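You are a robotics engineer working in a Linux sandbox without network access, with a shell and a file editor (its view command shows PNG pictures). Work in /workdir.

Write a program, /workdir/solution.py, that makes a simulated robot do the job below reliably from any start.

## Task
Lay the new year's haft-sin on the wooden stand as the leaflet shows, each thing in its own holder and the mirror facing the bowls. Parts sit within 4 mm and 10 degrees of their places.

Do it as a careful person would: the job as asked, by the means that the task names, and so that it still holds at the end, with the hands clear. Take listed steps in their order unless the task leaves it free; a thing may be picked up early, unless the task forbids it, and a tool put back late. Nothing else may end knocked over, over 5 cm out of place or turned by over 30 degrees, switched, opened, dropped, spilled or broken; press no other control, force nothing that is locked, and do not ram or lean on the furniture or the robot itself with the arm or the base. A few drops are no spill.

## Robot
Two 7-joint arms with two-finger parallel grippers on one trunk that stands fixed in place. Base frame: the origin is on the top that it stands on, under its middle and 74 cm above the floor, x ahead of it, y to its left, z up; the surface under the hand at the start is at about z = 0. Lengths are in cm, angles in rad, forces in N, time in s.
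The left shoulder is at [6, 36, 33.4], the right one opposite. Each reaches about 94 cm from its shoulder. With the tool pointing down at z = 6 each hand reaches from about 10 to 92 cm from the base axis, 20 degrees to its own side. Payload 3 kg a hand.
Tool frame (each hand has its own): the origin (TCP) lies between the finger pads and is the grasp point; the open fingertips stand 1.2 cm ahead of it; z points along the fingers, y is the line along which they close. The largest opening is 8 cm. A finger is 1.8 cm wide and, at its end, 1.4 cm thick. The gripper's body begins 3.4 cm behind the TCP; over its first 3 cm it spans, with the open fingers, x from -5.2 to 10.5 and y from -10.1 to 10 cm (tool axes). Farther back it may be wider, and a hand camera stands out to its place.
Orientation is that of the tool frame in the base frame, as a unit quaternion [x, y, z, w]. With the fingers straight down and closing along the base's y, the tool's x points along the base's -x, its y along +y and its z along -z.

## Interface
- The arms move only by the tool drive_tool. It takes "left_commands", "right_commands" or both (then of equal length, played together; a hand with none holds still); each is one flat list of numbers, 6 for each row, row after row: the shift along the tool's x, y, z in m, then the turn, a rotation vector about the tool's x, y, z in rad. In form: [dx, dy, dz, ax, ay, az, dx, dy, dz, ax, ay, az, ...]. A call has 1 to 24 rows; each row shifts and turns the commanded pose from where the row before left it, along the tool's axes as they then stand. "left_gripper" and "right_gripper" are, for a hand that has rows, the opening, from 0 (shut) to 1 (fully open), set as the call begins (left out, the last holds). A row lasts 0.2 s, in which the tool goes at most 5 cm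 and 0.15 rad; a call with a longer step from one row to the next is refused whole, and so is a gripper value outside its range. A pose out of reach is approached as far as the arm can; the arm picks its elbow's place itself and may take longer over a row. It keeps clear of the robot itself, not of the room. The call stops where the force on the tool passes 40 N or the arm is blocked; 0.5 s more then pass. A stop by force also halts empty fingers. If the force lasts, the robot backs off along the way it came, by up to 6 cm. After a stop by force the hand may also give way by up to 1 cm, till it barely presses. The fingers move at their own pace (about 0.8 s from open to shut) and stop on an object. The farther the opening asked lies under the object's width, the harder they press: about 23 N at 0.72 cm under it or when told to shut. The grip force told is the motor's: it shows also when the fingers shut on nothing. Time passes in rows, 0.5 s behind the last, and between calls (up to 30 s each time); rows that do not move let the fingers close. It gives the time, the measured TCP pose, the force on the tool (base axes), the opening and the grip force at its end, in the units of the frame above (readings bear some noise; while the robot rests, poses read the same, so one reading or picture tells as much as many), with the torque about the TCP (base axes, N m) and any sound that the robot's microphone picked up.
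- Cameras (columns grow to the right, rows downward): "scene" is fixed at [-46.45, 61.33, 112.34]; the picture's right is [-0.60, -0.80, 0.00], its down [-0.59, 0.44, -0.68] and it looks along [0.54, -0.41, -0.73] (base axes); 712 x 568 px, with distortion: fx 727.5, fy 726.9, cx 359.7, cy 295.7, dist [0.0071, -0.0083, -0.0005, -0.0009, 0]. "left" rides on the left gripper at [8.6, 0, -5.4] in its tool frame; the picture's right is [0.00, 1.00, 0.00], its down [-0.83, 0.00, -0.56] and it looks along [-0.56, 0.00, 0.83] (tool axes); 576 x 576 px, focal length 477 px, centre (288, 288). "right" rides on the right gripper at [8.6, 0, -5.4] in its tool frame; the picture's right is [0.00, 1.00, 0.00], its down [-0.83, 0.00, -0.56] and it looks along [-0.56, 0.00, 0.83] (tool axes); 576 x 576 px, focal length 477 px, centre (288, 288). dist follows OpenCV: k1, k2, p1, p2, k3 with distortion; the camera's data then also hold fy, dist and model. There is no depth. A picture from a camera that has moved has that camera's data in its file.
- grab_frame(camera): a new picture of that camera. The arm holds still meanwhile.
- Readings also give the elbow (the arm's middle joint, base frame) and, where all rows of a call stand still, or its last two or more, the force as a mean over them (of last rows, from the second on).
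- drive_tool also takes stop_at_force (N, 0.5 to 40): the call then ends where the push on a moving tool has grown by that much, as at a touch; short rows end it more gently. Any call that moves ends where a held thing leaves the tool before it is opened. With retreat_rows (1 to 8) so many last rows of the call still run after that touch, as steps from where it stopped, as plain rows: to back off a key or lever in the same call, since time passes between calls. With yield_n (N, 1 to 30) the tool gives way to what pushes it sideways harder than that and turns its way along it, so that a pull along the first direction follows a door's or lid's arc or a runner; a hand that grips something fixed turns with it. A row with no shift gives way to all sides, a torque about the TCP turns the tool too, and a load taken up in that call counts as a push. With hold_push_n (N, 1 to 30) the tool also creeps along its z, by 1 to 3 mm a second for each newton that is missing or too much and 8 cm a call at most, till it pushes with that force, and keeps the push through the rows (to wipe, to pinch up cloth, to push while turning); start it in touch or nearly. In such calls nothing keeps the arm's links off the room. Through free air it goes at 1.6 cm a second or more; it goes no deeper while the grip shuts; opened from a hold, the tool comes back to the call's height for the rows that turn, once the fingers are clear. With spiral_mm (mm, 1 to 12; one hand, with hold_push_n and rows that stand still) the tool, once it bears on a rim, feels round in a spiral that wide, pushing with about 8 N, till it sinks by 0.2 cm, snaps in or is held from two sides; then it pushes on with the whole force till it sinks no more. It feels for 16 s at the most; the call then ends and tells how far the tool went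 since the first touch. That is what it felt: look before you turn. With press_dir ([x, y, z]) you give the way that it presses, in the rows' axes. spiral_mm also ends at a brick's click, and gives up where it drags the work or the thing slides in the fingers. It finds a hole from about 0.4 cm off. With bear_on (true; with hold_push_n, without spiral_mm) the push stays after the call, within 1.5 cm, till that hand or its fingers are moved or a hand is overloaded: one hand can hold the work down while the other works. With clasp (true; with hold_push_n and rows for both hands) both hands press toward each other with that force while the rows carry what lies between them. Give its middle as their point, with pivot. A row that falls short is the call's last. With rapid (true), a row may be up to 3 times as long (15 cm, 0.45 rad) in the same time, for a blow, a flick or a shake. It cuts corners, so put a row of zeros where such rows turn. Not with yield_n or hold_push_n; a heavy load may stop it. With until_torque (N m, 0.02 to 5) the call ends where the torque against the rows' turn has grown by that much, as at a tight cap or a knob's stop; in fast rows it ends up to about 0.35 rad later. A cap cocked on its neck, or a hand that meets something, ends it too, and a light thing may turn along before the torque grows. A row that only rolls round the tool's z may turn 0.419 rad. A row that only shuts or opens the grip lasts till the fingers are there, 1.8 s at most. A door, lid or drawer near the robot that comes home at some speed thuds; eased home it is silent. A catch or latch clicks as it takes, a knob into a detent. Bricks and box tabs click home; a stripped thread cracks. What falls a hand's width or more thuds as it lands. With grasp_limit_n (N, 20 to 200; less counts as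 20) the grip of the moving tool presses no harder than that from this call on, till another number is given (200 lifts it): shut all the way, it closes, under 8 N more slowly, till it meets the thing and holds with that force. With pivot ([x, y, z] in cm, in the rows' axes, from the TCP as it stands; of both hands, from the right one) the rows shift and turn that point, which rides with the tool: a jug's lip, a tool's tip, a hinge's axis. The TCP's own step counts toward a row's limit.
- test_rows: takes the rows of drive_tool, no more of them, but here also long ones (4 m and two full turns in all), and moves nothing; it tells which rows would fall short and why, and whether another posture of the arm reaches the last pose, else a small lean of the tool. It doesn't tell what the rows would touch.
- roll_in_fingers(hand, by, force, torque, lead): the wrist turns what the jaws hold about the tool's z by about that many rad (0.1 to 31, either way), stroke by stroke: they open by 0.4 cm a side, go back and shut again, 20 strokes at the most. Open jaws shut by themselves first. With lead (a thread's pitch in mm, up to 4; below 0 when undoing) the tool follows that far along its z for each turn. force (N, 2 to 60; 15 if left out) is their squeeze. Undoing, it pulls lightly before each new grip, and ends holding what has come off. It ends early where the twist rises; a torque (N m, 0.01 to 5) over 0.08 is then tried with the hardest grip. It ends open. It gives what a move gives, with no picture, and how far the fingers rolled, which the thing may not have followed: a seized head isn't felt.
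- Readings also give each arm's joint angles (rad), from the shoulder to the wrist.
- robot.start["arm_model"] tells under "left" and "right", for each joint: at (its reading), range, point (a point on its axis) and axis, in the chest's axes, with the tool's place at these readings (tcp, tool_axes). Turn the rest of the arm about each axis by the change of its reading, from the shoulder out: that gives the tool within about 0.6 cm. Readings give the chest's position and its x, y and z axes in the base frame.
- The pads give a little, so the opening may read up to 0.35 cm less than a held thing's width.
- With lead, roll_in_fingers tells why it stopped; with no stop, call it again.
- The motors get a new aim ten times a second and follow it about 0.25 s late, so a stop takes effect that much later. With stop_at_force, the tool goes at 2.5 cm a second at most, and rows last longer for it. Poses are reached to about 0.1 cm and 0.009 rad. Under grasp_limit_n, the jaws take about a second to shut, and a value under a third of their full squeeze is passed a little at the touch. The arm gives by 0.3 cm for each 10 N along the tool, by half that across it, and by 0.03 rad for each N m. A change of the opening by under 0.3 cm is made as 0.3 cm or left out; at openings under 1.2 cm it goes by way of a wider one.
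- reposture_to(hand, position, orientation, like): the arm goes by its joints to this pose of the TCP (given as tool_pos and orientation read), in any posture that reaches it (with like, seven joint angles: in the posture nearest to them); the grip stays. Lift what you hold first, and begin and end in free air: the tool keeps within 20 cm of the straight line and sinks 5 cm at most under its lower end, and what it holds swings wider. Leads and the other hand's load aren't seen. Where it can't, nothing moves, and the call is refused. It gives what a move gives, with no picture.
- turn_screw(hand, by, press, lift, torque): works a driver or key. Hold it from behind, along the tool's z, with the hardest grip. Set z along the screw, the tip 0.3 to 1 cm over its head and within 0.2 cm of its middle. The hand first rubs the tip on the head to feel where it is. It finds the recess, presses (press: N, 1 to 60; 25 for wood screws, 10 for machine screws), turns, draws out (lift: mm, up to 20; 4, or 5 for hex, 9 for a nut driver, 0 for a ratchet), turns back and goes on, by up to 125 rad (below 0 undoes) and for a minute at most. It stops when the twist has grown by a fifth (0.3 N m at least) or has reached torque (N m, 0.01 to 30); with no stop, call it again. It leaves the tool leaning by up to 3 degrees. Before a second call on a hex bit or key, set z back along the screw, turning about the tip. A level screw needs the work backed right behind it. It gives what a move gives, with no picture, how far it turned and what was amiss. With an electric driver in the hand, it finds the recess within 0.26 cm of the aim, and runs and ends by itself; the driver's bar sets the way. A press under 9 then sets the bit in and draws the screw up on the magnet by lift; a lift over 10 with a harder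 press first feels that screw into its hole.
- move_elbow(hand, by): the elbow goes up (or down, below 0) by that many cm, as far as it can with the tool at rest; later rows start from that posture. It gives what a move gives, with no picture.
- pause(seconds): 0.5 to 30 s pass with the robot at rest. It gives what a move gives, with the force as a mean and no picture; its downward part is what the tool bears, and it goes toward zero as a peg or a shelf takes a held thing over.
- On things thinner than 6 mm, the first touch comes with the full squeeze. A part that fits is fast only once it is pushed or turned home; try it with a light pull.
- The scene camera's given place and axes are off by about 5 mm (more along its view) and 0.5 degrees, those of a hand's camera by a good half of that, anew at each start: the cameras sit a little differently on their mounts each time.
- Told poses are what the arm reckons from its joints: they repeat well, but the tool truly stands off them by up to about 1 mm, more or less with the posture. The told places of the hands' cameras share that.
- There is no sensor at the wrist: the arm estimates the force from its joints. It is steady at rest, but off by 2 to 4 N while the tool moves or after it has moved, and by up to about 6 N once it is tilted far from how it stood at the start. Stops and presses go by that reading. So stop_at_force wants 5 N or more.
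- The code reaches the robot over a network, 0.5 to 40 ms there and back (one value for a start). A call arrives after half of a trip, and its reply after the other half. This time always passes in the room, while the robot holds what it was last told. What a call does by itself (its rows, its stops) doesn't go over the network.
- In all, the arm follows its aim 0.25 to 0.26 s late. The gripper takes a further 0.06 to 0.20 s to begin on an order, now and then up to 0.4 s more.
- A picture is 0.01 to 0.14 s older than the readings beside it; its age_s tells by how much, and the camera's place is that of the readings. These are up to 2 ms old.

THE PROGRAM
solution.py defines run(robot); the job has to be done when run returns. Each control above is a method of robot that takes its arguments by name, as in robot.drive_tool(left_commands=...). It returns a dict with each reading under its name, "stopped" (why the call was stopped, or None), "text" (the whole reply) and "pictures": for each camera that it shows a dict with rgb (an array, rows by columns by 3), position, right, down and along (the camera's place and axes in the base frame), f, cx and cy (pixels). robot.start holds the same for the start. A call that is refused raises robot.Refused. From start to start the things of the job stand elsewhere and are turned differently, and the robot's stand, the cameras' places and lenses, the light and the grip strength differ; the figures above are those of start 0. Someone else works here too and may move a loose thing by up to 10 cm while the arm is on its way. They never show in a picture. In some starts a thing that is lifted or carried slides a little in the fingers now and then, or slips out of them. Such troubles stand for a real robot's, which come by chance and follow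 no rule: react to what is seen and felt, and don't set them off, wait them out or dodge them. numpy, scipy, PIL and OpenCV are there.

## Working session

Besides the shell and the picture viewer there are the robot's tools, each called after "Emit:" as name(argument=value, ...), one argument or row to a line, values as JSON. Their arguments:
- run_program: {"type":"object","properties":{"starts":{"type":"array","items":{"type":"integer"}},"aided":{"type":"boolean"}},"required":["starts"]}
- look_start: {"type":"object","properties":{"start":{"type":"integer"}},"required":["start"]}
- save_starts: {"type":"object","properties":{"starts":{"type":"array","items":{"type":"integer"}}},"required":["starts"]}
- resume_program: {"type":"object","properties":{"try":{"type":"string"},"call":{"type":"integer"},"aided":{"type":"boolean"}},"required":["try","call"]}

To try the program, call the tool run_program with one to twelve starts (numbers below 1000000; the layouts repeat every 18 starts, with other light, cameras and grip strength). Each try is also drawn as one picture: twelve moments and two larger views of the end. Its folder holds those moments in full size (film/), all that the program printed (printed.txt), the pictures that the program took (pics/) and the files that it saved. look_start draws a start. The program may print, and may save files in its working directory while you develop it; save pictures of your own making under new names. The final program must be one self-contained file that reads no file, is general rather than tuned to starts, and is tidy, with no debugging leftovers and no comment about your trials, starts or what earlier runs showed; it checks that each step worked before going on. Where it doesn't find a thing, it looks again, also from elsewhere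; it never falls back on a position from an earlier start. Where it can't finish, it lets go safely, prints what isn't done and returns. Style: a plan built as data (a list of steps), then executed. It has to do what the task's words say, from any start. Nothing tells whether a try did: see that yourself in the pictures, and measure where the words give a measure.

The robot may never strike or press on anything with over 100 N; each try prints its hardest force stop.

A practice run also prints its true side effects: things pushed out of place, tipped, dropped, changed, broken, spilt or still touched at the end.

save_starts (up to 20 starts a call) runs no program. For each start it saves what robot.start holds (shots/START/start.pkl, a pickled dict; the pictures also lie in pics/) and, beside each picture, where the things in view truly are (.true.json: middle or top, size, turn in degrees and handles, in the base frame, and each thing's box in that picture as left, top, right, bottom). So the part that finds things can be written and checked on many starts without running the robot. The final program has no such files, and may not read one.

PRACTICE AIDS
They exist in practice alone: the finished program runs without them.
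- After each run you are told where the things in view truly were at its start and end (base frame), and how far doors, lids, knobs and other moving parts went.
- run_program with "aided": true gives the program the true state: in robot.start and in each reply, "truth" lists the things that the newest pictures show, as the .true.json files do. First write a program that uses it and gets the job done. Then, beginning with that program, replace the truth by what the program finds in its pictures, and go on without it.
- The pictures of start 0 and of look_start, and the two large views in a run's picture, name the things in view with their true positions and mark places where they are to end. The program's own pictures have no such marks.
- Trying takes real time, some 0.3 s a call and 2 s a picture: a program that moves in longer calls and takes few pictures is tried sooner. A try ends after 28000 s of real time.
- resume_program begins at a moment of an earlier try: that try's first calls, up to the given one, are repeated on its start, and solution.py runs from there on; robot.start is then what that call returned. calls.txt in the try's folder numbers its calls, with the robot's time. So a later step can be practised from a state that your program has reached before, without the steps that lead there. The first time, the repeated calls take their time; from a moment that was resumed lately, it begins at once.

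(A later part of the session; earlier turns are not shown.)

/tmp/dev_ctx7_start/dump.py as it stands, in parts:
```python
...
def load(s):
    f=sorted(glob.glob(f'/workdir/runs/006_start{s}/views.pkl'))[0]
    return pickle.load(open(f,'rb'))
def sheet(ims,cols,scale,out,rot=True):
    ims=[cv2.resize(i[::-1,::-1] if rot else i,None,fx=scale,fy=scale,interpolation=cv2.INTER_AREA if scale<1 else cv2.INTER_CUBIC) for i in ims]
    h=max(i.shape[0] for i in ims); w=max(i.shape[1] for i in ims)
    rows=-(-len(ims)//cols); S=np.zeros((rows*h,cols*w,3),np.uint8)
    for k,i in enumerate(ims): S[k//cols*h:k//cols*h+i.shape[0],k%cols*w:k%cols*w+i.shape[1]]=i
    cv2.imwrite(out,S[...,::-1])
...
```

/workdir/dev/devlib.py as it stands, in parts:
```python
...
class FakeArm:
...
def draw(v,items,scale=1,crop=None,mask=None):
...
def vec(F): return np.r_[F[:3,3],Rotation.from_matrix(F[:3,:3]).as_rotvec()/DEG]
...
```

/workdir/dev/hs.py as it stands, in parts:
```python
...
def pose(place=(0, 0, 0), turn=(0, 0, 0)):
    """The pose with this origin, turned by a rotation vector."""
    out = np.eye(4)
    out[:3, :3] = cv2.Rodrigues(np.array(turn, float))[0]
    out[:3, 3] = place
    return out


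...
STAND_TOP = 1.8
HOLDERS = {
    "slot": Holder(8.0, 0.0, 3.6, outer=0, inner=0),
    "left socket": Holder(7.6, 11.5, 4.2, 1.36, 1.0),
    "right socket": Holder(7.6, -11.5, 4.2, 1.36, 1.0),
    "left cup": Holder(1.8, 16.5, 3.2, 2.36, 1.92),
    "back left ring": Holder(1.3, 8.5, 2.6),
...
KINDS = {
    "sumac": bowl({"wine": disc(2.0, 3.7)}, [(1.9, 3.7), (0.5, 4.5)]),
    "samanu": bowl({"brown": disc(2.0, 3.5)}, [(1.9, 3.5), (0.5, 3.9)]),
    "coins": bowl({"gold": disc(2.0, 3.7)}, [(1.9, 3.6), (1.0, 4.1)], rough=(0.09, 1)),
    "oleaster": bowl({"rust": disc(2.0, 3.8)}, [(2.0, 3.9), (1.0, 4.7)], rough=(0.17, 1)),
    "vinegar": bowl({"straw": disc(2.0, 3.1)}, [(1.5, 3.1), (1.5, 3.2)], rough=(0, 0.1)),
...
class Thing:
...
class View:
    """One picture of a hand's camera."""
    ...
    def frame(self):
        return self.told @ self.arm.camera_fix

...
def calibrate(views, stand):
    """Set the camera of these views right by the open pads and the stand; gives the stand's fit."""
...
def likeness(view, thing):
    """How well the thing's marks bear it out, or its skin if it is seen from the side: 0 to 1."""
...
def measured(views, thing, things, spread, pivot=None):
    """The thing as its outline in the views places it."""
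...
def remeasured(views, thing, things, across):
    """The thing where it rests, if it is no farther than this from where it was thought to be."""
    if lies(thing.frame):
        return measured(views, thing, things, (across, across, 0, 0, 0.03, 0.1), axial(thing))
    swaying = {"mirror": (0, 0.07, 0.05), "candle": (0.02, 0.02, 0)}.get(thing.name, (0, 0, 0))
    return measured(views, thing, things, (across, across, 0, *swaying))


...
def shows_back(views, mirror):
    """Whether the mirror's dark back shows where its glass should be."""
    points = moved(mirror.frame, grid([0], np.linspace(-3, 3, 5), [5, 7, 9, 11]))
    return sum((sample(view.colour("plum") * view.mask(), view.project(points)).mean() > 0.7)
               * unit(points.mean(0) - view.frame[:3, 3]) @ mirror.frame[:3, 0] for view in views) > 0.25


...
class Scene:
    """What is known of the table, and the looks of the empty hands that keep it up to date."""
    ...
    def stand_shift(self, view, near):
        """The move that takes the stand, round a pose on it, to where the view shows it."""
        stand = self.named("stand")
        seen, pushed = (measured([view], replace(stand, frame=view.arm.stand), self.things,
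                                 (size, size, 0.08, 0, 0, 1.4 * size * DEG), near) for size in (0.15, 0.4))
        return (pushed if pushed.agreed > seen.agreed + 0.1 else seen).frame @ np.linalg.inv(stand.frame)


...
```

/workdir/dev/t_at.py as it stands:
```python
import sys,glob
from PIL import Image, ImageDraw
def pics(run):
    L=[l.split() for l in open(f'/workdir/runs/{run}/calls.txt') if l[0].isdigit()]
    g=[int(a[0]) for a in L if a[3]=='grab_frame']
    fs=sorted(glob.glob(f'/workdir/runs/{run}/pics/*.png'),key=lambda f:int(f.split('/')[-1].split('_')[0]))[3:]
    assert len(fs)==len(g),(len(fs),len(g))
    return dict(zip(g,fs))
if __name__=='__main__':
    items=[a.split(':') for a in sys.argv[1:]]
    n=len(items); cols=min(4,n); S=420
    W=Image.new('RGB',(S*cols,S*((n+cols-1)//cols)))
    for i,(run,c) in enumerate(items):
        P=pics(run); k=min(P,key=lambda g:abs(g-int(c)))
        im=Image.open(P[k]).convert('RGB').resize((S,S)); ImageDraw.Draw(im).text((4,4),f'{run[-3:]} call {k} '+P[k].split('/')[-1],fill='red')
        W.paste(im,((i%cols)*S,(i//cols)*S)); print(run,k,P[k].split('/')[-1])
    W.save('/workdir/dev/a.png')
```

```bash
cd /workdir/dev && cat p3_sight.py
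```

```text
# ------------------------------------------------------------------------------ measuring in pictures

EDGE = 0.05                        # least step of the log brightness over a pixel that is an edge
OFFSET_STEP = 0.5                  # pixels between the samples across an outline
CELL, MAP_CORNER, MAP_CELLS = 0.5, (-15.0, -95.0), (210, 380)      # the map of the table
CHANCE = np.random.default_rng(0).uniform(-1, 1, (1500, 6)) * (np.arange(1500) > 0)[:, None]


class View:
    """One picture of a hand's camera."""

    def __init__(self, arm, picture):
        self.arm, self.told = arm, camera_frame(picture)
        self.tool = self.told @ np.linalg.inv(arm.camera_mount)
        self.focal, self.centre = picture["f"], np.array([picture["cx"], picture["cy"]]) - 0.5
        self.screens = np.split(moved(self.tool, finger_points(arm.gap)), 2)
        rgb = picture["rgb"].astype(np.float32)
        self.log = cv2.GaussianBlur(np.log(rgb + 20), (0, 0), 0.7)
        self.glare = rgb.min(2) > 235
        tint = np.log(cv2.GaussianBlur(rgb, (0, 0), 0.8) + 8)
        table = (np.ptp(tint, axis=2) < 0.4) & (rgb.max(2) < 250) & (rgb.min(2) > 60) & (self.mask() > 0)
        if table.mean() > 0.1:
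            arm.white = np.median(tint[table][::7], axis=0)
        red, green, blue = np.moveaxis(tint - arm.white, 2, 0)
        saturation, hue = cv2.cartToPolar(red - green, green - blue, angleInDegrees=True)
        self.brightness = (red + green + blue) / 3
        self.colours = {name: np.packbits((np.abs((hue - middle + 180) % 360 - 180) <= leeway)
                                          & (saturation >= dull) & (saturation <= vivid)
                                          & (self.brightness >= dark) & (self.brightness <= bright))
                        for name, (middle, leeway, (dull, vivid), (dark, bright)) in COLOURS.items()}
        lines = cv2.morphologyEx(self.brightness, cv2.MORPH_BLACKHAT, np.ones((7, 7))) > 0.2
        dark = (lines | (self.brightness < -0.55)).astype(np.uint8)
        self.colours["dark"] = np.packbits(cv2.dilate(dark, np.ones((3, 3))))

    @property
    def frame(self):
        return self.told @ self.arm.camera_fix

    def colour(self, name):
        """One where the picture has this colour, else zero."""
        bits = np.unpackbits(self.colours[name], count=self.glare.size)
        return bits.reshape(self.glare.shape).astype(np.float32)

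    def whole(self):
        """The mask that leaves out only the picture's border."""
        return np.pad(np.ones(np.array(self.glare.shape) - 4, np.float32), 2)

    def project(self, points, frame=None):
        frame = self.frame if frame is None else frame
        local = (points - frame[:3, 3]) @ frame[:3, :3]
        return local[..., :2] / np.maximum(local[..., 2:], 0.5) * self.focal + self.centre

    def depth(self, points):
        return (points - self.frame[:3, 3]) @ self.frame[:3, 2]

    def telling(self, colour):
        """Where the picture can tell this colour: glare looks pale, whatever lies under it."""
        return ~self.glare | (colour == "pale")

    def mask(self, shapes=()):
        """One where neither a hand nor these convex shapes are in the way, else zero."""
        mask = self.whole()
        for i, shape in enumerate([*self.screens, *shapes]):
            if self.depth(shape).max() > 1:
                hull = cv2.convexHull(self.project(shape).astype(np.int32))
                cv2.fillConvexPoly(mask, hull, 0)
                cv2.polylines(mask, [hull], True, 0, 15 if i < len(self.screens) else 3)
        return mask

    def mask_for(self, thing, things, heap=True):
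        """The mask that leaves out what stands between the camera and the thing."""
        def away(other):
            return np.linalg.norm(other.place[:2] - self.frame[:2, 3]) - 0.5 * other.kind.hull[:, 2].max()
        nearer = [other for other in things if other is not thing and not other.kind.floor
                  and (thing.kind.floor or away(other) < away(thing))]
        return self.mask([moved(other.frame, other.kind.hull) for other in nearer if other.kind.grip]
                         + [moved(thing.frame, shape) for shape in thing.kind.heap if heap])

    def shows(self, thing, things=()):
        """The share of the thing that is in the picture and not behind something."""
        mask = self.mask_for(thing, things, heap=False)
        return sample(mask, self.project(moved(thing.frame, thing.kind.hull))).mean()

    def laid_flat(self, image, z):
        """The image as it falls on the cells of the table's map, at height z."""
        lens = np.array([[self.focal, 0, self.centre[0]], [0, self.focal, self.centre[1]], [0, 0, 1]])
        cells = np.c_[(0, CELL, 0), (CELL, 0, 0), (*MAP_CORNER, z) - self.frame[:3, 3]]
        flat = cv2.warpPerspective(image, lens @ self.frame[:3, :3].T @ cells, MAP_CELLS[::-1],
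                                   flags=cv2.INTER_LINEAR | cv2.WARP_INVERSE_MAP)
        return flat * float(z < self.frame[2, 3] - 2)

    def outline(self, frame, shapes, spacing=4):
        """Points of the shapes, in their own frame, along their outlines; and the normals there."""
        points, normals = [], []
        for shape in shapes:
            pixels = self.project(moved(frame, shape))
            order = cv2.convexHull(pixels.astype(np.float32), returnPoints=False)[:, 0]
            sides = pixels[np.roll(order, -1)] - pixels[order]
            lengths = np.linalg.norm(sides, axis=1)
            ends = np.cumsum(lengths)
            at = np.linspace(0, ends[-1], int(np.clip(ends[-1] / spacing, 12, 400)), endpoint=False)
            side = np.searchsorted(ends, at, "right")
            rest = ((ends[side] - at) / lengths[side])[:, None]
            points.append(shape[order][side] * rest + shape[np.roll(order, -1)][side] * (1 - rest))
            normals.append(sides[side, ::-1] * (1, -1) / lengths[side, None])
        return np.vstack(points), np.vstack(normals)

    def facing(self, frame, points, normals):
        """How squarely a thing's surface, for one frame or a stack of them, faces the camera there."""
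        eye = (self.frame[:3, 3] - frame[..., None, :3, 3]) @ frame[..., :3, :3]
        return (unit(eye - points) * normals).sum(-1)

    def contours(self, frame, kind):
        """The outlines of a kind of thing, with what the camera sees of its tenon and its bands."""
        ahead = [shape for shape in kind.outlines if self.depth(moved(frame, shape)).min() > 1]
        parts = [self.outline(frame, ahead or kind.outlines)]
        if kind.tenon and (frame[2, 3] > STAND_TOP + 2 or lies(frame)):
            points, normals = self.outline(frame, kind.tenon, spacing=2)
            apart = self.project(moved(frame, points))[:, None] - self.project(moved(frame, parts[0][0]))
            shown = (apart * parts[0][1]).sum(2).max(1) > 2
            parts.append((points[shown], normals[shown]))
        for radius, z, slope in kind.bands:
            points, normals = self.outline(frame, [circle(radius, z)])
            outward = np.cos(slope * DEG) * points * (1, 1, 0) / radius + np.sin(slope * DEG) * UP
            shown = self.facing(frame, points, outward) > 0.2
            parts.append((points[shown], normals[shown]))
        return [np.vstack(part) for part in zip(*parts)]

    def edges(self, pixels, normals, reach, mask, vivid):
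        """The strength of edges across an outline, up to reach pixels to either side."""
        offsets = np.arange(-reach - OFFSET_STEP, reach + 1.5 * OFFSET_STEP, OFFSET_STEP)
        spots = pixels[:, None] + offsets[:, None] * normals[:, None]
        along = normals[:, None, ::-1] * (1, -1)
        shades = sample(self.log, np.array([spots - along, spots, spots + along]))
        shades = vivid * shades + (vivid ** -0.5 - vivid) * shades.mean(-1, keepdims=True)
        before, after, shades = shades[0], shades[2], shades.mean(0)
        across = np.linalg.norm(shades[:, 2:] - shades[:, :-2], axis=2)
        strength = np.maximum(across - np.linalg.norm(after - before, axis=2)[:, 1:-1] / 2, 0)
        return np.where(sample(mask, spots[:, 1:-1]) > 0.99, strength, np.nan)


def sample(image, pixels):
    """The image at these places; zero outside it."""
    flat = pixels.reshape(-1, 2).astype(np.float32)
    table = np.pad(flat, ((0, -len(flat) % 1024), (0, 0))).reshape(-1, 1024, 2)
    values = cv2.remap(image, table, None, cv2.INTER_LINEAR).reshape(-1, *image.shape[2:])
    return values[:len(flat)].reshape(pixels.shape[:-1] + image.shape[2:])


def nearest_edges(strength, reach):
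    """For each row of strengths the offset of the edge that it most likely means, or nan."""
    offsets = np.linspace(-reach, reach, strength.shape[1])[1:-1]
    low, mid, high = strength[:, :-2], strength[:, 1:-1], strength[:, 2:]
    worth = np.where((mid >= low) & (mid > high) & (mid > EDGE), mid, 0)
    best = np.argmax(worth * np.exp(-(offsets / reach) ** 2), 1)
    low, mid, high, worth = (part[np.arange(len(best)), best] for part in (low, mid, high, worth))
    fine = OFFSET_STEP / 2 * (low - high) / np.minimum(low - 2 * mid + high, -1e-6)
    return np.where(worth > 0, offsets[best] + fine, np.nan)


@dataclass
class Fit:
    frame: np.ndarray
    agreed: float                  # share of the outline in view that lies on an edge
    seen: float                    # share of the outline that is in view


def nudged(frame, pivot, change):
    """The frame shifted and turned about a pivot pose, in that pose's axes."""
    return pivot @ pose(change[:3], change[3:6]) @ np.linalg.inv(pivot) @ frame


def fit_outline(views, masks, kind, frame, spread, pivot=None, camera_spread=None):
    """Move a frame till the outlines of this kind of thing lie on the edges in the views.

    spread tells how far it may be off along and about the axes of the pivot; with
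    camera_spread the place of the views' camera on its hand is corrected too.
    """
    pivot = frame if pivot is None else pivot
    arm, first_fix = views[0].arm, views[0].arm.camera_fix
    scale = np.r_[spread, np.zeros(6) if camera_spread is None else camera_spread]
    loose = np.flatnonzero(scale)

    def placed(values):
        change = np.zeros(12)
        change[loose] = values * scale[loose]
        return nudged(frame, pivot, change), pose(change[6:9], change[9:])

    def linearised(values, reach):
        """Edge strengths across all outlines, and how each value shifts the outlines."""
        steps = np.vstack([0 * values, 0.01 * np.eye(len(values))])
        frames, fixes = zip(*[placed(values + step) for step in steps])
        parts = [(view, mask, kind, frames) for view, mask in zip(views, masks)]
        if camera_spread is not None:
            parts += [(view, view.whole(), OPEN_PADS, [view.tool] * len(steps)) for view in views]
        strengths, slopes = [], []
        for view, mask, shown, places in parts:
            points, normals = view.contours(places[0], shown)
            pixels = np.array([view.project(moved(at, points), view.frame @ fix)
                               for at, fix in zip(places, fixes)])
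            strengths.append(view.edges(pixels[0], normals, reach, mask, shown.vivid))
            slopes.append(((pixels[1:] - pixels[0]) * normals).sum(2).T / 0.01)
        return np.vstack(strengths), np.vstack(slopes)

    values = np.zeros(len(loose))
    for width in (1.5, 0.5, 0.2) if camera_spread is None else ():
        slopes = linearised(values, 1)[1]
        reach = int(np.clip(width * np.percentile(np.abs(slopes).sum(1), 80), 2, 60))
        strength = np.minimum(np.nan_to_num(linearised(values, reach)[0], nan=EDGE / 2), 3 * EDGE)
        strength = cv2.GaussianBlur(strength, (0, 1), 0.5 + reach / 12)
        every = -(-len(slopes) // 300)
        trials = width * CHANCE[:, :len(values)]
        columns = np.rint((trials @ slopes[::every].T + reach) / OFFSET_STEP).astype(int)
        worth = strength[np.arange(0, len(slopes), every), np.clip(columns, 0, strength.shape[1] - 1)]
        values = values + trials[np.argmax(worth.mean(1) * (1 - 0.02 * np.square(values + trials).sum(1)))]
    for reach in (2, 2, 2) if camera_spread is None else (10, 8, 6, 4, 3, 2, 2, 2):
        strength, slopes = linearised(values, reach)
        offsets = nearest_edges(strength, reach)
        found = ~np.isnan(offsets)
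        step = np.zeros(len(values))
        for _ in range(4):
            weight = 0.5 / (1 + np.square((offsets[found] - slopes[found] @ step) / (reach / 4)))
            weighted = slopes[found].T * weight
            step = np.linalg.solve(weighted @ slopes[found] + np.eye(len(values)),
                                   weighted @ offsets[found] - values)
        values = values + step
    frame, fix = placed(values)
    arm.camera_fix = first_fix @ fix
    in_view = ~np.isnan(strength).any(1)
    on_edge = np.abs(offsets - slopes @ step)[in_view] < 1.0
    return Fit(frame, on_edge.sum() / max(in_view.sum(), 20), in_view.mean())


def calibrate(views, stand):
    """Set the camera of these views right by the open pads and the stand; gives the stand's fit."""
    shifts = []
    for view in views:
        pads = fit_outline([view], [view.whole()], OPEN_PADS, view.tool, (0.35, 0.35, 0.35, 0, 0, 0))
        shifts.append((view.tool[:3, 3] - pads.frame[:3, 3]) @ view.frame[:3, :3])
    views[0].arm.camera_fix = views[0].arm.camera_fix @ pose(np.median(shifts, 0))
    masks, spread = [view.mask() for view in views], (1, 1, 0, 0, 0, 2 * DEG)
    rough = fit_outline(views, masks, stand.kind, stand.frame, spread)
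    return fit_outline(views, masks, stand.kind, rough.frame, spread,
                       camera_spread=(0.3, 0.3, 0.3, 0.01, 0.01, 0.01))
```

```bash
cd /workdir/dev && export OMP_NUM_THREADS=1 OPENBLAS_NUM_THREADS=1; cat ../runs/045_start214/pics/198_right.json | head -c 600; echo; grep -n "def camera_frame" -A8 hs.py; grep -n "camera_mount" hs.py; grep -n '"candle"' -A8 p1_shapes.py | head -60; sed -n 1,400p p6_scene.py
```

```text
{"position": [41.12, -8.68, 27.5], "right": [-1.0, -0.0056, -0.0034], "down": [-0.0065, 0.8265, 0.5631], "along": [-0.0004, 0.5631, -0.8264], "f": 477.4, "cx": 288.0, "cy": 288.0, "age_s": 0.021}
725:def camera_frame(picture):
726-    out = pose(picture["position"])
727-    out[:3, :3] = np.array([picture["right"], picture["down"], picture["along"]]).T
728-    return out
729-
730-
731-def viewpoint(target, distance, yaw, lean):
732-    """The tool pose at which its camera looks at the target from this far."""
733-    tool = tool_pose([0, 0, 0, yaw, lean])
623:        self.camera_mount = np.linalg.inv(self.tool) @ camera_frame(robot.start["pictures"][side])
750:        self.tool = self.told @ np.linalg.inv(arm.camera_mount)
21:    {"step": 3, "thing": "candle", "holder": "left socket"},
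22:    {"step": 3, "thing": "candle", "holder": "right socket"},
23-    {"step": 4, "thing": "wheatgrass", "holder": "back middle ring"},
24-    {"step": 5, "thing": "apple", "holder": "back right ring"},
25-    {"step": 5, "thing": "garlic", "holder": "back left ring"},
26-    {"step": 6, "thing": "yellow egg", "holder": "right cup"},
27-    {"step": 6, "thing": "blue egg", "holder": "left cup"},
28-    {"step": 7, "thing": "samanu", "holder": "second front ring"},
29-    {"step": 7, "thing": "sumac", "holder": "first front ring"},
30-    {"step": 8, "thing": "vinegar", "holder": "fifth front ring"},
--
359:    "candle": Kind([lathe(CANDLE, 24)], [post(0.9, (0, 9.5)), post(0.5, (0, 11))],
360-                   {"red": lathe([(0.5, z) for z in (4, 6, 8, 10)], 6)},
361-                   {"red": surface([(0.885, z) for z in np.linspace(0.2, 8.5, 8)] + [(0.6, 9.7), (0.3, 11)])},
362-                   grip=8.0, grips=(7.5, 6, 4.5, 3, 1.5), width=1.8,
363-                   slide=(0.1, 0.05, 0.15, 0.02, 0.05, 0), leeway=0.1, count=2),
364-    "mirror": Kind([MIRROR],
365-                   [box((-0.4, 0.4), (-y, y), (0, z)) for y, z in ((5.2, 12.5), (4, 14.7), (2, 16.6))],
366-                   {"brass": MIRROR_FRAME + 0.8 * UP},
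367-                   tenon=[grid([-0.36, 0.36], [-2.93, 2.93], [0.12, 2.34])],
# ------------------------------------------------------------------------------ looking about

# Views of the table, for the left hand and mirrored for the right: target, distance, yaw, lean.
SURVEY = [((50, 16, 0), 58, 0, -15), ((18, 18, 0), 55, 0, -45), ((18, 56, 0), 55, 40, -35),
          ((50, 52, 0), 58, 10, -15)]
STAND_VIEWS = [(70, -22), (0, -5), (-90, -15), (-160, -28)]
SEARCH_SPOTS = grid([8, 28, 48, 66], np.linspace(-66, 66, 7), [0])
UNSEEN = {"leaflet": box((45, 80), (-90, 90), (0, 27)),       # where these may be till they are found
          "mirror": box((-5, 80), (-90, 90), (0, 18))}
MOVABLE = [name for name, kind in KINDS.items() if kind.grip]
FINDING_ORDER = [["stand"], ["leaflet"], ["rack"], ["egg rest"], ["mirror"], MOVABLE]


@dataclass
class Outlook:
    """A posture to look from."""
    cost: float
    along: np.ndarray              # the way that the camera looks
    joints: np.ndarray


class Scene:
    """What is known of the table, and the looks of the empty hands that keep it up to date."""

    def __init__(self, robot):
        readings = dict(robot.start)
        self.arms = [Arm(robot, readings, side) for side in ("left", "right")]
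        self.things, self.last_seen = [], {}

    def named(self, name):
        return next((thing for thing in self.things if thing.name == name), None)

    def missing(self, names):
        return [name for name in names
                if sum(thing.name == name for thing in self.things) < KINDS[name].count]

    def lose(self, thing, place):
        self.things.remove(thing)
        self.last_seen[thing.name] = np.array([*place[:2], 2.0])

    def other(self, arm):
        return self.arms[arm is self.arms[0]]

    def room_along(self, arm, postures):
        """The room that the arm has in these postures: to the robot, and to everything else."""
        idle = self.other(arm)
        standing = [solid for thing in self.things for solid in thing.solids()]
        standing += [solid for name, solid in UNSEEN.items() if not self.named(name)]
        return arm.chain.room(postures, MAST + idle.chain.solids(idle.joints), [TABLE, *WALL, *standing])

    def travel(self, arm, q):
        """Take the empty hand to a posture, over everything on the table; tells whether it could."""
        def cost(way):
            own, world = (excused(room) for room in self.room_along(arm, way))
            return crowding(own - 1.5, world).max() + 0.01 * len(way)

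        if arm.tool[2, 3] < TRAVEL_HEIGHT - 1:
            arm.drive([at_height(arm.tool, TRAVEL_HEIGHT)])
        if arm.gap < OPEN - 0.2:
            arm.set_gap(OPEN)
        tried = []
        while np.abs(arm.joints - q).max() > 0.03:
            ways = joint_ways(arm.joints, q)
            for count in (5, len(ways)):
                costs = [np.inf if i in tried else cost(way) for i, way in enumerate(ways[:count])]
                if min(costs) < np.inf:
                    break
            tried.append(np.argmin(costs))
            if min(costs) == np.inf or len(tried) > 4:
                return False
            if arm.swing(ways[tried[-1]]):
                break
        return True

    def take_over(self, arm):
        """Get the other arm out of this one's way."""
        if np.abs(self.other(arm).joints - PARKED).max() > 0.3:
            self.travel(self.other(arm), PARKED)

    def ease(self, arm, postures):
        """What it costs to look from these postures; endless where there is too little room."""
        own, world = self.room_along(arm, postures)
        return 2 * arm.chain.strain(postures) + crowding(own - 1.5, world - 1.0)

    def look_from(self, arm, target, distance, yaw, lean):
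        """A list with the view from there, or an empty one if the arm can't get there."""
        self.take_over(arm)
        postures = arm.chain.postures(viewpoint(target, distance, yaw * arm.sign * DEG, lean * DEG)[None])[1]
        for q in postures:
            if self.ease(arm, q[None])[0] < np.inf and self.travel(arm, q):
                return [picture(arm)]
        return []

    def outlooks(self, arm, target, distances, leans, screens=()):
        """Postures with a free sight of the target, the easiest first."""
        screens = [*screens, *MAST, *[solid for one in self.arms for solid in one.chain.foot]]
        screens += [solid for thing in self.things for solid in thing.solids()
                    if not thing.kind.floor and np.linalg.norm((thing.middle - target)[:2]) > 2]
        sides = grid(distances, np.arange(-180, 180, 15) * DEG, np.array(leans) * DEG)
        tools = np.array([viewpoint(target, *side) for side in sides])
        index, postures = arm.chain.postures(tools)
        before_mast = tools[index, 0, 3] > -2
        index, postures = index[before_mast], postures[before_mast]
        if not len(index):
            return []
        sights = np.linspace(target, moved(tools[index], CAMERA_AT[None])[:, 0], 30, axis=1)[:, 2:]
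        screened = squeeze(clearance(sights, screens), 0.5, 3)
        costs = self.ease(arm, postures) + 0.1 * sides[index, 0] + 2 * screened
        return [Outlook(costs[i], tools[index[i], :3, :3] @ CAMERA_ALONG, postures[i])
                for i in np.argsort(costs) if costs[i] < np.inf]

    def views_from(self, arm, outlooks, count, apart, views=()):
        """These views and more, up to the count, from the first outlooks that are this angle apart."""
        views = list(views)
        for outlook in outlooks:
            new = all(outlook.along @ view.frame[:3, 2] < np.cos(apart) for view in views)
            if len(views) < count and new and self.travel(arm, outlook.joints):
                views.append(picture(arm))
        return views

    def look_round(self, target, count, distances=(38, 48)):
        """Up to this many views of a place, from sides that are well apart."""
        views = []
        for arm in sorted(self.arms, key=lambda arm: abs(np.linalg.norm(target - arm.chain.shoulder) - 50)):
            if len(views) < count:
                self.take_over(arm)
                outlooks = self.outlooks(arm, target, distances, (0, -15))
                views = self.views_from(arm, outlooks, count, 30 * DEG, views)
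        return views

    def confirmed(self, thing):
        """Whether a sighting is good, or else is borne out by a closer look."""
        views = self.look_round(thing.middle, 2) if thing.kind.grip and thing.quality < SURE else []
        if views:
            seen = remeasured(views, thing, self.things, 0.7)
            thing.frame, thing.quality = seen.frame, seen.quality
        return thing.quality > FOUND

    def take_stock(self, names, views):
        """Enter what the views show of these kinds, and look for the rest where they show least."""
        def enter(views):
            for group in FINDING_ORDER:
                found = find(views, self.missing(name for name in group if name in names), self.things, HINT)
                self.things += [thing for thing in found if self.confirmed(thing)]

        def coverage(spot):
            return sum(view.shows(Thing("apple", pose(spot)), self.things) > 0.9 for view in views)

        enter(views)
        for spot in sorted(SEARCH_SPOTS, key=coverage) if self.missing(names) else ():
            enter(self.look_round(spot, 2))
            if not self.missing(names):
                return

    def survey(self):
        """Find the stand, set the cameras right by its holders, and find everything round it."""
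        for arm in self.arms:
            back = shifted(arm.tool, (min(0, 58 - arm.tool[0, 3]), 0, 2))
            arm.drive([back, at_height(back, 40)])
        for arm in sorted(self.arms, key=lambda arm: -arm.sign * arm.tool[1, 3]):
            self.travel(arm, PARKED)
        views = [view for arm in self.arms for target, *rest in SURVEY
                 for view in self.look_from(arm, np.array(target) * (1, arm.sign, 1), *rest)]
        self.take_stock(["stand"], views)
        stand = self.named("stand")
        if not stand:
            raise DeadEnd("the stand was not found")
        top = stand.place + STAND_TOP * UP
        for arm in self.arms[::-1]:
            close = [view for side in STAND_VIEWS for view in self.look_from(arm, top, 42, *side)]
            fit = calibrate(close, stand) if len(close) > 1 else None
            if not fit or fit.agreed < 0.6:
                raise DeadEnd("the stand's holders could not be made out")
            stand.frame = arm.stand = fit.frame
            views += close
        self.take_stock(KINDS, views)

    def search(self, name):
        """Look for a thing, upright or fallen: where it was last seen, then all over the table."""
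        near = self.last_seen.get(name, self.named("stand").place)
        for spot in [near, *sorted(SEARCH_SPOTS, key=lambda spot: np.linalg.norm(spot - near))]:
            for glimpsed in glimpses(self.look_round(spot, 2), name, self.things)[:1]:
                views = self.look_round(glimpsed.middle, 3, (30, 38, 48))
                seen = find_anyhow(views, name, self.things)
                if seen:
                    self.things.append(seen)
                    for view in views:
                        self.refresh(view, but=seen)
                    return
        raise DeadEnd(f"the {name} was not found")

    def find_lost(self):
        while self.missing(MOVABLE):
            self.search(self.missing(MOVABLE)[0])

    def loose(self):
        return [thing for thing in self.things if thing.kind.grip and not thing.holder]

    def in_sight(self, view, thing):
        return view.shows(thing, self.things) > 0.7 and view.depth(thing.middle) < 65

    def follow(self, thing, views):
        """Whether the views show the thing about where it was; if so they set its place right."""
        seen = remeasured(views, thing, self.things, 0.5)
        if seen.there:
            thing.frame = seen.frame
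        return seen.there

    def recount(self, things, views=()):
        """Strike out those of the things that neither the views nor a closer look show in their place."""
        views = list(views)
        for thing in things:
            if not any(self.in_sight(view, thing) and self.follow(thing, [view]) for view in views):
                close = self.look_round(thing.middle, 2)
                views += close
                if close and not self.follow(thing, close):
                    self.lose(thing, thing.middle)

    def refresh(self, view, but=None):
        """Bring the loose things up to date with a view; gives those that it should show but doesn't."""
        unsure = [thing for thing in self.loose() if thing is not but]
        in_sight = [thing for thing in unsure if self.in_sight(view, thing)]
        gone = [thing for thing in in_sight if not self.follow(thing, [view])]
        unsure = [thing for thing in unsure if thing in gone or thing not in in_sight]
        sure = [thing for thing in self.things if thing not in unsure]
        for seen in find([view], {thing.name for thing in unsure}, sure):
            thing = min((thing for thing in unsure if thing.name == seen.name),
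                        key=lambda thing: np.linalg.norm(thing.place - seen.place))
            if (not lies(thing.frame) and np.linalg.norm(thing.place - seen.place) < 13
                    and (thing in gone or seen.quality > 0.8 and view.depth(seen.middle) < 65)):
                thing.frame = seen.frame
                gone = [other for other in gone if other is not thing]
        return gone

    def review_stand(self, count):
        """Look whether the stand is still in its place, and follow it if not; gives the views."""
        stand = self.named("stand")
        views = self.look_round(stand.place + STAND_TOP * UP, count)
        guesses = [stand, *find(views, ["stand"], [])] if views else []
        seen = max((measured(views, guess, self.things, (0.5, 0.5, 0, 0, 0, DEG)) for guess in guesses),
                   key=lambda seen: seen.agreed, default=stand)
        shift = seen.frame @ np.linalg.inv(stand.frame)
        if seen.quality > FOUND and np.linalg.norm(seen.place - stand.place) + 20 * abs(heading(shift)) > 0.3:
            for thing in [stand, *[thing for thing in self.things if thing.holder]]:
                thing.frame = shift @ thing.frame
            for arm in self.arms:
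                arm.stand = shift @ arm.stand
        return views

    def stand_shift(self, view, near):
        """The move that takes the stand, round a pose on it, to where the view shows it."""
        stand = self.named("stand")
        seen, pushed = (measured([view], replace(stand, frame=view.arm.stand), self.things,
                                 (size, size, 0.08, 0, 0, 1.4 * size * DEG), near) for size in (0.15, 0.4))
        return (pushed if pushed.agreed > seen.agreed + 0.1 else seen).frame @ np.linalg.inv(stand.frame)


def excused(room):
    """The room along a way, with what its two ends lack made up near them."""
    first, last = LINK_ROOM + 0.5 - room[[0, -1]]
    fading = 0.15 * np.arange(len(room))
    return room + np.maximum(first - fading, last - fading[::-1]).clip(0)


def picture(arm):
    """A view from the arm's camera, once the arm has come to rest."""
    arm.call("pause", seconds=0.5)
    return View(arm, arm.robot.grab_frame(camera=arm.side)["pictures"][arm.side])
```

```bash
cd /workdir/dev && export OMP_NUM_THREADS=1 OPENBLAS_NUM_THREADS=1; cat > t_replay.py <<'E'
import json
from devlib import *
from t_at import pics
from PIL import Image
def pic(f):
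    p=json.load(open(f[:-4]+'.json')); p['rgb']=np.array(Image.open(f).convert('RGB'))
    for k in('position','right','down','along'): p[k]=np.array(p[k],float)
    return p
def load_run(run,ys):
    P=pics(run); arms={}
    for side in('left','right'):
        a=FakeArm(side,np.eye(4),pic(f'/workdir/runs/{run}/pics/000_{side}.png'))
        m=pose((8.6,0,-5.4)); m[:3,:3]=np.array([[0,1,0],[-0.8265,0,-0.5631],[-0.5631,0,0.8265]]).T; a.camera_mount=m; arms[side]=a
    V={}
    def view(c):
        f=P[c]; p=pic(f); v=View(arms[f.split('_')[-1][:-4]],p); v.rgb=p['rgb']; return v
    cs=sorted(P); first=[view(c) for c in cs[:16]]
    stand=Thing('stand',pose((33.2,ys,0)))
    for close in (first[8:12],first[12:16]):
        fit=calibrate(close,stand); close[0].arm.stand=fit.frame; print(close[0].arm.side,vec(fit.frame),fit.agreed,vec(close[0].arm.camera_fix))
    return cs,view,stand
if __name__=='__main__':
    cs,view,stand=load_run('045_start214',0.0)
    print([c for c in cs if 85<c<175])
    ims=[]
    goal=stand.frame@pose((HOLDERS['slot'].x,HOLDERS['slot'].y,STAND_TOP))
    for c in [c for c in cs if 110<c<170]:
        v=view(c); th=Thing('mirror',goal)
        s=measured([v],th,[stand],(0.6,0.6,0.5,0.12,0.12,0),pose(th.middle))
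        print(c,v.arm.side,vec(s.frame),'q %.2f ag %.2f like %.2f back %s'%(s.quality,s.agreed,likeness(v,s),shows_back([v],s)))
        ims.append(draw(v,[(s.frame,KINDS['mirror'])]))
    sheet(ims,4,0.75,'a.png')
E
python3 t_replay.py; sed -n 116,134p p4_find.py; grep -n '"mirror": Kind' -A10 hs.py; grep -n "^FOUND\|^HINT\|SURE =" hs.py
```

```text
right [33.14 -0.07  0.    0.    0.   -0.04] 0.8013724035608308 [-0.21  0.14 -0.53  0.24 -0.15  0.05]
left [33.22 -0.1   0.    0.    0.   -0.63] 0.8743783385522196 [ 0.18 -0.3   0.38  0.19  0.09  0.14]
[87, 100, 102, 116, 124, 127, 130, 134, 138, 142, 145, 148, 152, 155, 158, 163, 167, 173]
116 left [42.29 -1.13  2.37 -6.74 -4.56  0.  ] q 0.30 ag 0.76 like 0.30 back False
124 right [41.68  0.53  1.84  3.28 -6.07  0.  ] q 0.83 ag 0.58 like 1.00 back False
127 right [40.71  0.2   1.73  2.99  2.39  0.  ] q 0.85 ag 0.73 like 0.85 back False
130 right [40.93 -0.1   2.03 -0.37 -1.98  0.  ] q 0.88 ag 0.85 like 0.88 back False
134 right [40.91  0.09  2.06  1.42 -1.35  0.  ] q 0.83 ag 0.73 like 0.83 back False
138 right [41.25 -0.1   2.03  0.36 -4.72  0.  ] q 0.90 ag 0.87 like 0.90 back False
142 right [41.69  0.1   1.84  0.95 -6.07  0.  ] q 0.94 ag 0.72 like 0.94 back False
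145 right [41.05 -0.02  2.09  0.6  -2.4   0.  ] q 0.95 ag 0.81 like 0.95 back False
148 right [40.97 -0.16  1.98 -0.86 -2.6   0.  ] q 0.66 ag 0.81 like 0.66 back False
152 right [41.67  1.12  1.89  5.22 -5.84  0.  ] q 0.94 ag 0.66 like 1.00 back False
155 right [40.69  0.15  1.75  2.59  2.4   0.  ] q 0.84 ag 0.74 like 0.84 back False
158 right [40.93 -0.15  2.05 -0.52 -2.12  0.  ] q 0.85 ag 0.86 like 0.85 back False
163 right [41.14 -0.18  1.8  -1.22 -0.72  0.  ] q 0.12 ag 0.72 like 0.12 back False
167 right [42.17 -0.03  1.83  3.11 -4.51  0.  ] q 0.19 ag 0.72 like 0.19 back False
def shows_back(views, mirror):
    """Whether the mirror's dark back shows where its glass should be."""
    points = moved(mirror.frame, grid([0], np.linspace(-3, 3, 5), [5, 7, 9, 11]))
    return sum((sample(view.colour("plum") * view.mask(), view.project(points)).mean() > 0.7)
               * unit(points.mean(0) - view.frame[:3, 3]) @ mirror.frame[:3, 0] for view in views) > 0.25


def faced(views, thing):
    """The thing's frame, turned where its outline can't tell: by a mirror's back or an apple's stem."""
    if thing.name == "mirror" and shows_back(views, thing):
        return thing.frame @ pose(turn=np.pi * UP)
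    if thing.name == "apple":
        way, clearness = stem_direction(views, thing)
        turn = turn_onto(thing.frame[:3, 2], way if clearness > 0.27 else np.array([0.01, 0, -1]))
        if np.linalg.norm(turn) > 18 * DEG:
            return nudged(thing.frame, pose(thing.middle), np.r_[0, 0, 0, turn])
    return thing.frame


364:    "mirror": Kind([MIRROR],
365-                   [box((-0.4, 0.4), (-y, y), (0, z)) for y, z in ((5.2, 12.5), (4, 14.7), (2, 16.6))],
366-                   {"brass": MIRROR_FRAME + 0.8 * UP},
367-                   tenon=[grid([-0.36, 0.36], [-2.93, 2.93], [0.12, 2.34])],
368-                   grip=14.2, width=0.8, play=4.5, slide=(0.2, 0.05, 0.15, 0.015, 0.02, 0.02), leeway=0.1,
369-                   round=False, watched=True, leans=(0, -12)),
370-    "stand": Kind([np.vstack([board_edge(0, 0.08), board_edge(0, 1.7), board_edge(0.1, STAND_TOP)]),
371-                   *[points for holder in HOLDERS.values() for points in holder_outlines(holder)]],
372-                  [box((-10.2, 10.2), (-20.5, 20.5), (0, STAND_TOP))]
373-                  + [holder_solid(holder) for holder in HOLDERS.values()],
374-                  {"wood": grid([-9, -2.5, 4.5, 9], np.linspace(-18, 18, 10), [STAND_TOP]),
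409:HINT, FOUND, SURE = 0.2, 0.4, 0.55     # a sighting's quality: worth a closer look, enough, in no doubt
```

View /workdir/dev/a.png

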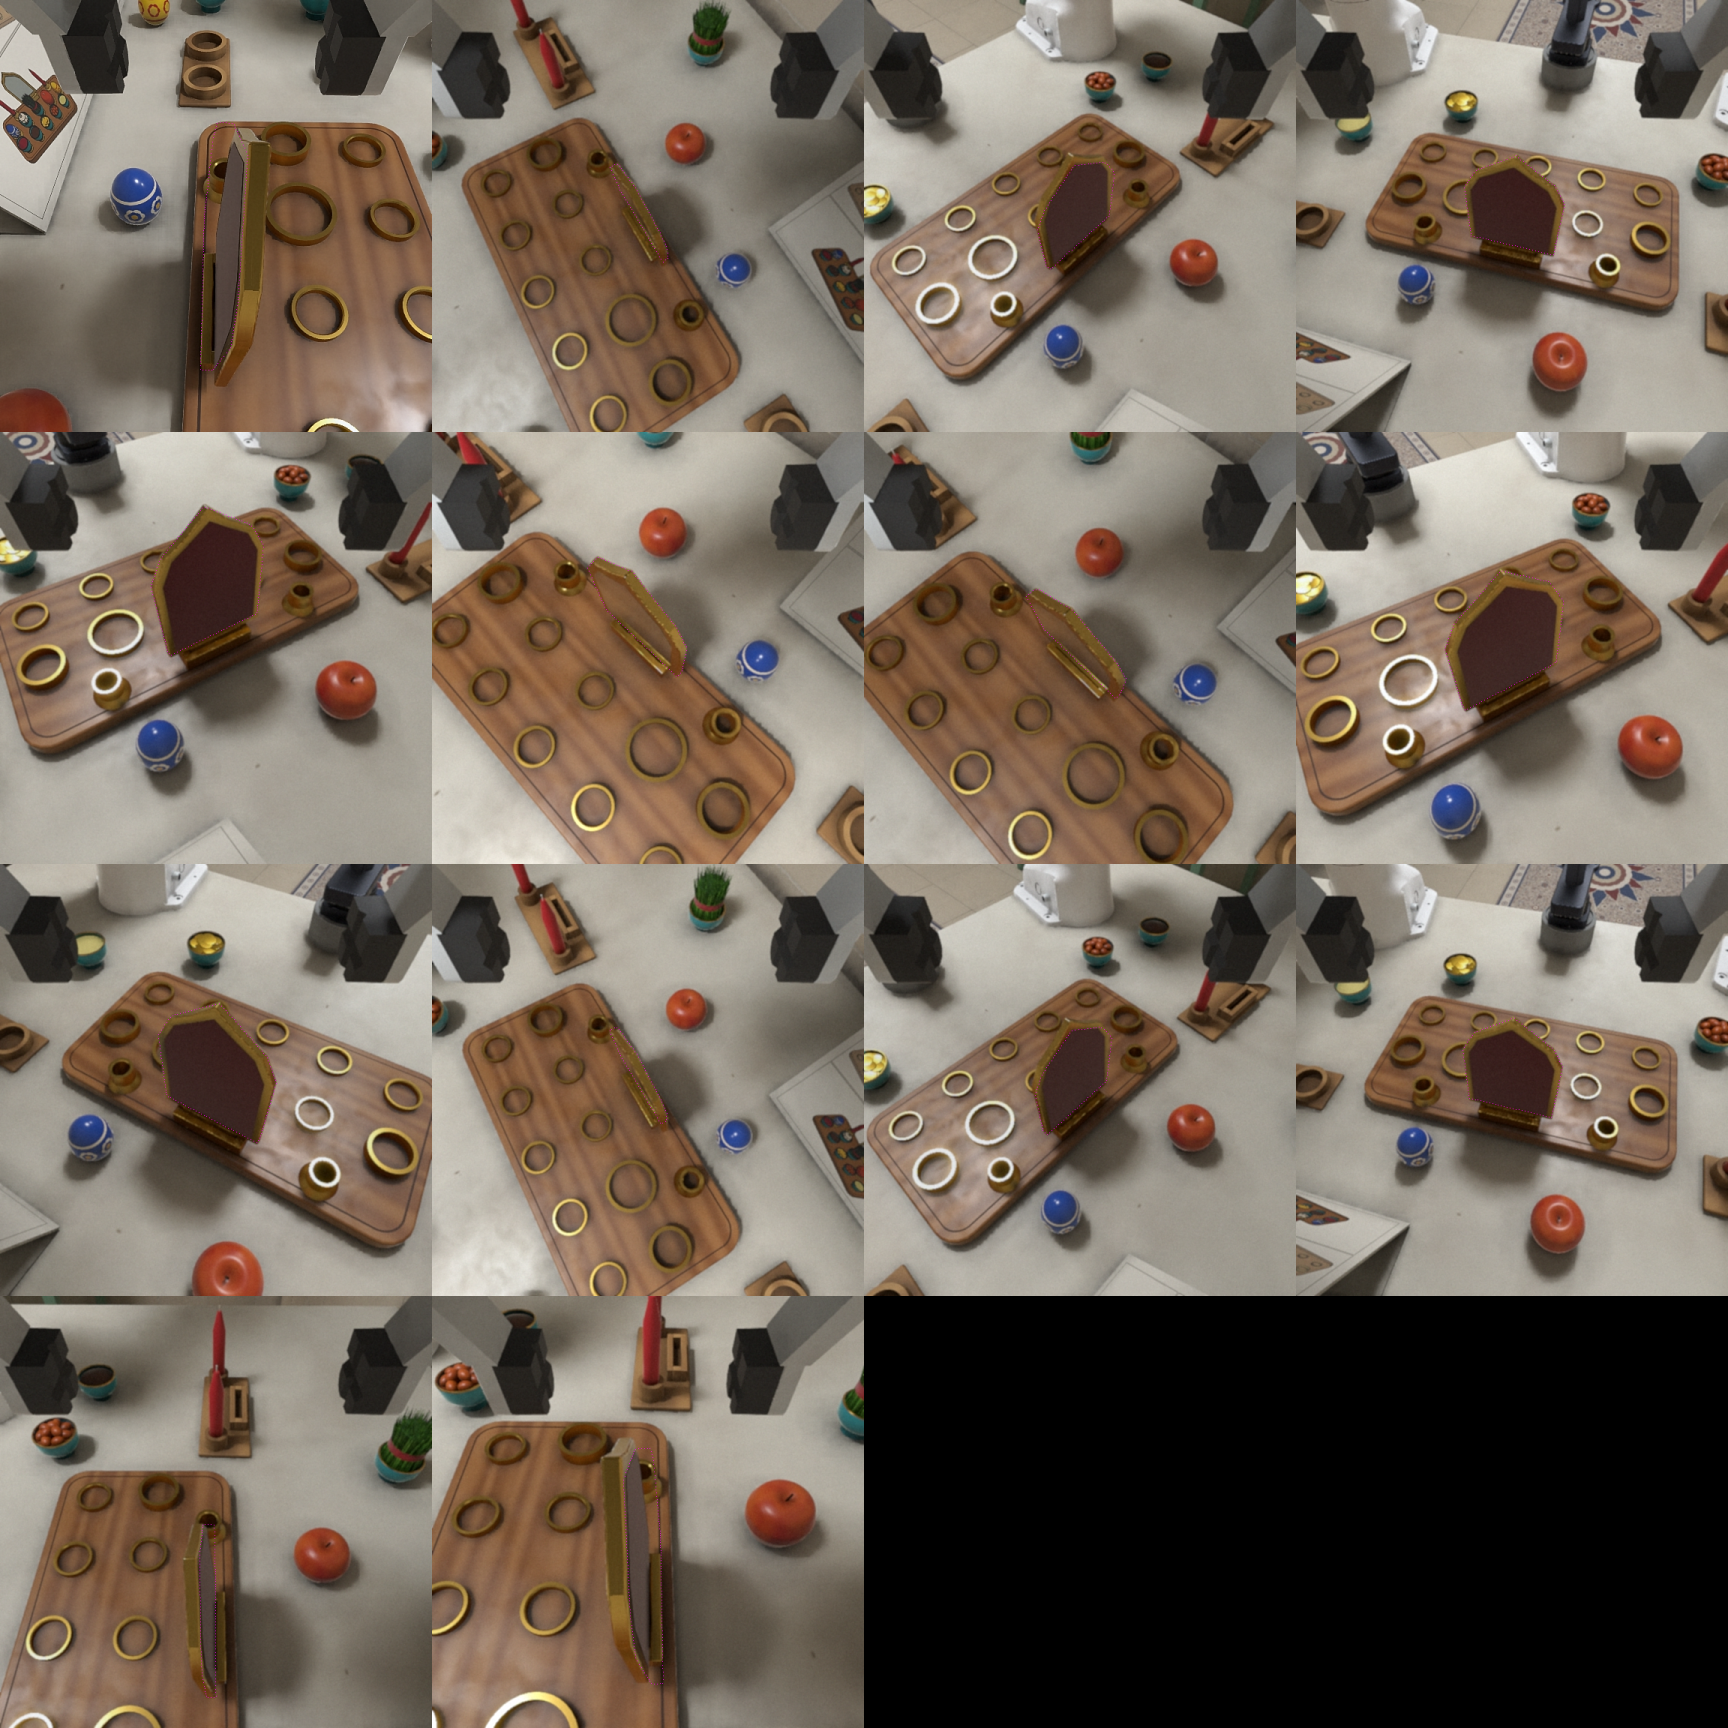

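```bash
cd /workdir/dev && export OMP_NUM_THREADS=1 OPENBLAS_NUM_THREADS=1; cat > t_r214.py <<'E'
from t_replay import *
cs,view,stand=load_run('045_start214',0.0)
import types
sc=types.SimpleNamespace(things=[stand],named=lambda n:stand)
stand.frame=view(124).arm.stand
goal=stand.frame@pose((HOLDERS['slot'].x,HOLDERS['slot'].y,STAND_TOP))
def joint(cc,spread=(0.6,0.6,0.5,0.12,0.12,0)):
    V=[view(c) for c in cc]
    for v in V: v.told=np.linalg.inv(Scene.stand_shift(sc,v,goal))@v.told
    th=Thing('mirror',goal); s=measured(V,th,[stand],spread,pose(th.middle))
    print(cc,vec(s.frame),'off',s.middle-th.middle,'q %.2f ag %.2f'%(s.quality,s.agreed)); return s
s=joint([124,127,130]); joint([152,155,158]); s=joint([134,138,142,145,148])
print([c for c in cs if 225<c<275],[c for c in cs if 480<c<560])
ims=[]
for c in (167,255,341,427+0,506):
    c=min(cs,key=lambda g:abs(g-c))
    v=view(c)
    for nm,F in (('lean',s.frame),('goal',goal)):
        r=remeasured([v],Thing('mirror',F),[stand],0.4)
        print(c,nm,vec(r.frame),'q %.2f ag %.2f like %.2f'%(r.quality,r.agreed,likeness(v,r)))
        if c in(167,506): ims.append(draw(v,[(r.frame,KINDS['mirror'])],2,crop=900))
sheet(ims,4,0.5,'a.png')
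E
python3 t_r214.py; grep -n "^MIRROR" -A4 hs.py | head -30; grep -n '"slot"' hs.py; grep -n "def holder_outlines" -A14 hs.py
```

```text
right [33.14 -0.07  0.    0.    0.   -0.04] 0.8013724035608308 [-0.21  0.14 -0.53  0.24 -0.15  0.05]
left [33.22 -0.1   0.    0.    0.   -0.63] 0.8743783385522196 [ 0.18 -0.3   0.38  0.19  0.09  0.14]
[124, 127, 130] [41.05 -0.09  1.83 -0.19 -2.99 -0.04] off [-0.52  0.01  0.02] q 0.88 ag 0.62
[152, 155, 158] [41.03 -0.09  1.82 -0.14 -3.08 -0.04] off [-0.55  0.01  0.01] q 0.84 ag 0.59
[134, 138, 142, 145, 148] [41.32 -0.07  1.67  0.04 -4.6  -0.04] off [-0.49  0.   -0.16] q 0.99 ag 0.76
[226, 229, 232, 235, 238, 241, 244, 248, 252, 257, 261, 264, 268] [483, 486, 489, 492, 495, 498, 502, 506, 519, 521, 535, 541, 545, 553]
167 lean [41.31 -0.14  1.67  0.04 -4.34 -0.02] q 0.54 ag 0.81 like 0.54
167 goal [41.27  0.15  1.8  -0.   -1.57  1.83] q 0.00 ag 0.59 like 0.00
257 lean [40.96  0.08  1.64  0.09 -3.75 -1.39] q 0.80 ag 0.60 like 0.93
257 goal [40.99 -0.05  1.8  -0.   -3.02 -0.93] q 0.95 ag 0.68 like 0.98
342 lean [40.98 -0.03  1.64  0.11 -3.25 -1.81] q 0.81 ag 0.58 like 0.98
342 goal [40.99 -0.05  1.8  -0.   -3.02 -0.82] q 0.85 ag 0.63 like 0.95
427 lean [41.33 -0.09  1.67  0.07 -4.88 -0.78] q 0.91 ag 0.68 like 0.94
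427 goal [40.96 -0.08  1.8  -0.   -2.93 -0.62] q 0.91 ag 0.66 like 0.97
506 lean [41.3  -0.1   1.67  0.04 -4.32 -0.1 ] q 0.59 ag 0.85 like 0.59
506 goal [41.29 -0.13  1.8  -0.   -4.25 -0.06] q 0.59 ag 0.88 like 0.59
309:MIRROR = np.array([(x * face, y * side, z) for face in (1, -1) for side in (1, -1) for x, y, z in (
310-    (0.33, 5.14, 2.34), (0.33, 5.14, 11.31), (0.33, 3.99, 13.56), (0.33, 0.0, 16.6),
311-    (0.38, 5.08, 2.4), (0.38, 5.08, 11.29), (0.38, 3.95, 13.52), (0.38, 0.0, 16.53))])
312:MIRROR_FRAME = np.array([(0, side * y, z) for side in (1, -1) for y, z in (
313-    (4.9, 4), (4.9, 6), (4.9, 8), (4.9, 10), (4.6, 12), (3.7, 13.3), (2.4, 14.3), (1.2, 15.2))])
314:MIRROR_SEATS = {"stand": (HOLDERS["slot"].x, 0, 0), "rack": (1.8, 0, 0)}     # the slots that hold it up
315-LEAFLET_FACE = pose(turn=(0, 28 * DEG, 0))
316-
317-
318-def disc(radius, z):
20:    {"step": 2, "thing": "mirror", "holder": "slot"},
210:    "slot": Holder(8.0, 0.0, 3.6, outer=0, inner=0),
314:MIRROR_SEATS = {"stand": (HOLDERS["slot"].x, 0, 0), "rack": (1.8, 0, 0)}     # the slots that hold it up
226:def holder_outlines(holder):
227-    if holder.outer:
228-        return [circle(r, holder.top, (holder.x, holder.y)) for r in (holder.outer, holder.inner)]
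229-    return [grid([holder.x - a, holder.x + a], [-b, b], [holder.top])
230-            for a, b in ((1.15, 3.83), (0.45, 3.03))]
231-
232-
233-def board_edge(inset, z):
234-    corners = circle(3.1 - inset, z, count=32)
235-    return corners + np.copysign((7.09, 17.39, 0), corners)
236-
237-
238-def holder_solid(holder):
239-    if holder.outer:
240-        return post(holder.outer, (0, holder.top), (holder.x, holder.y))
```

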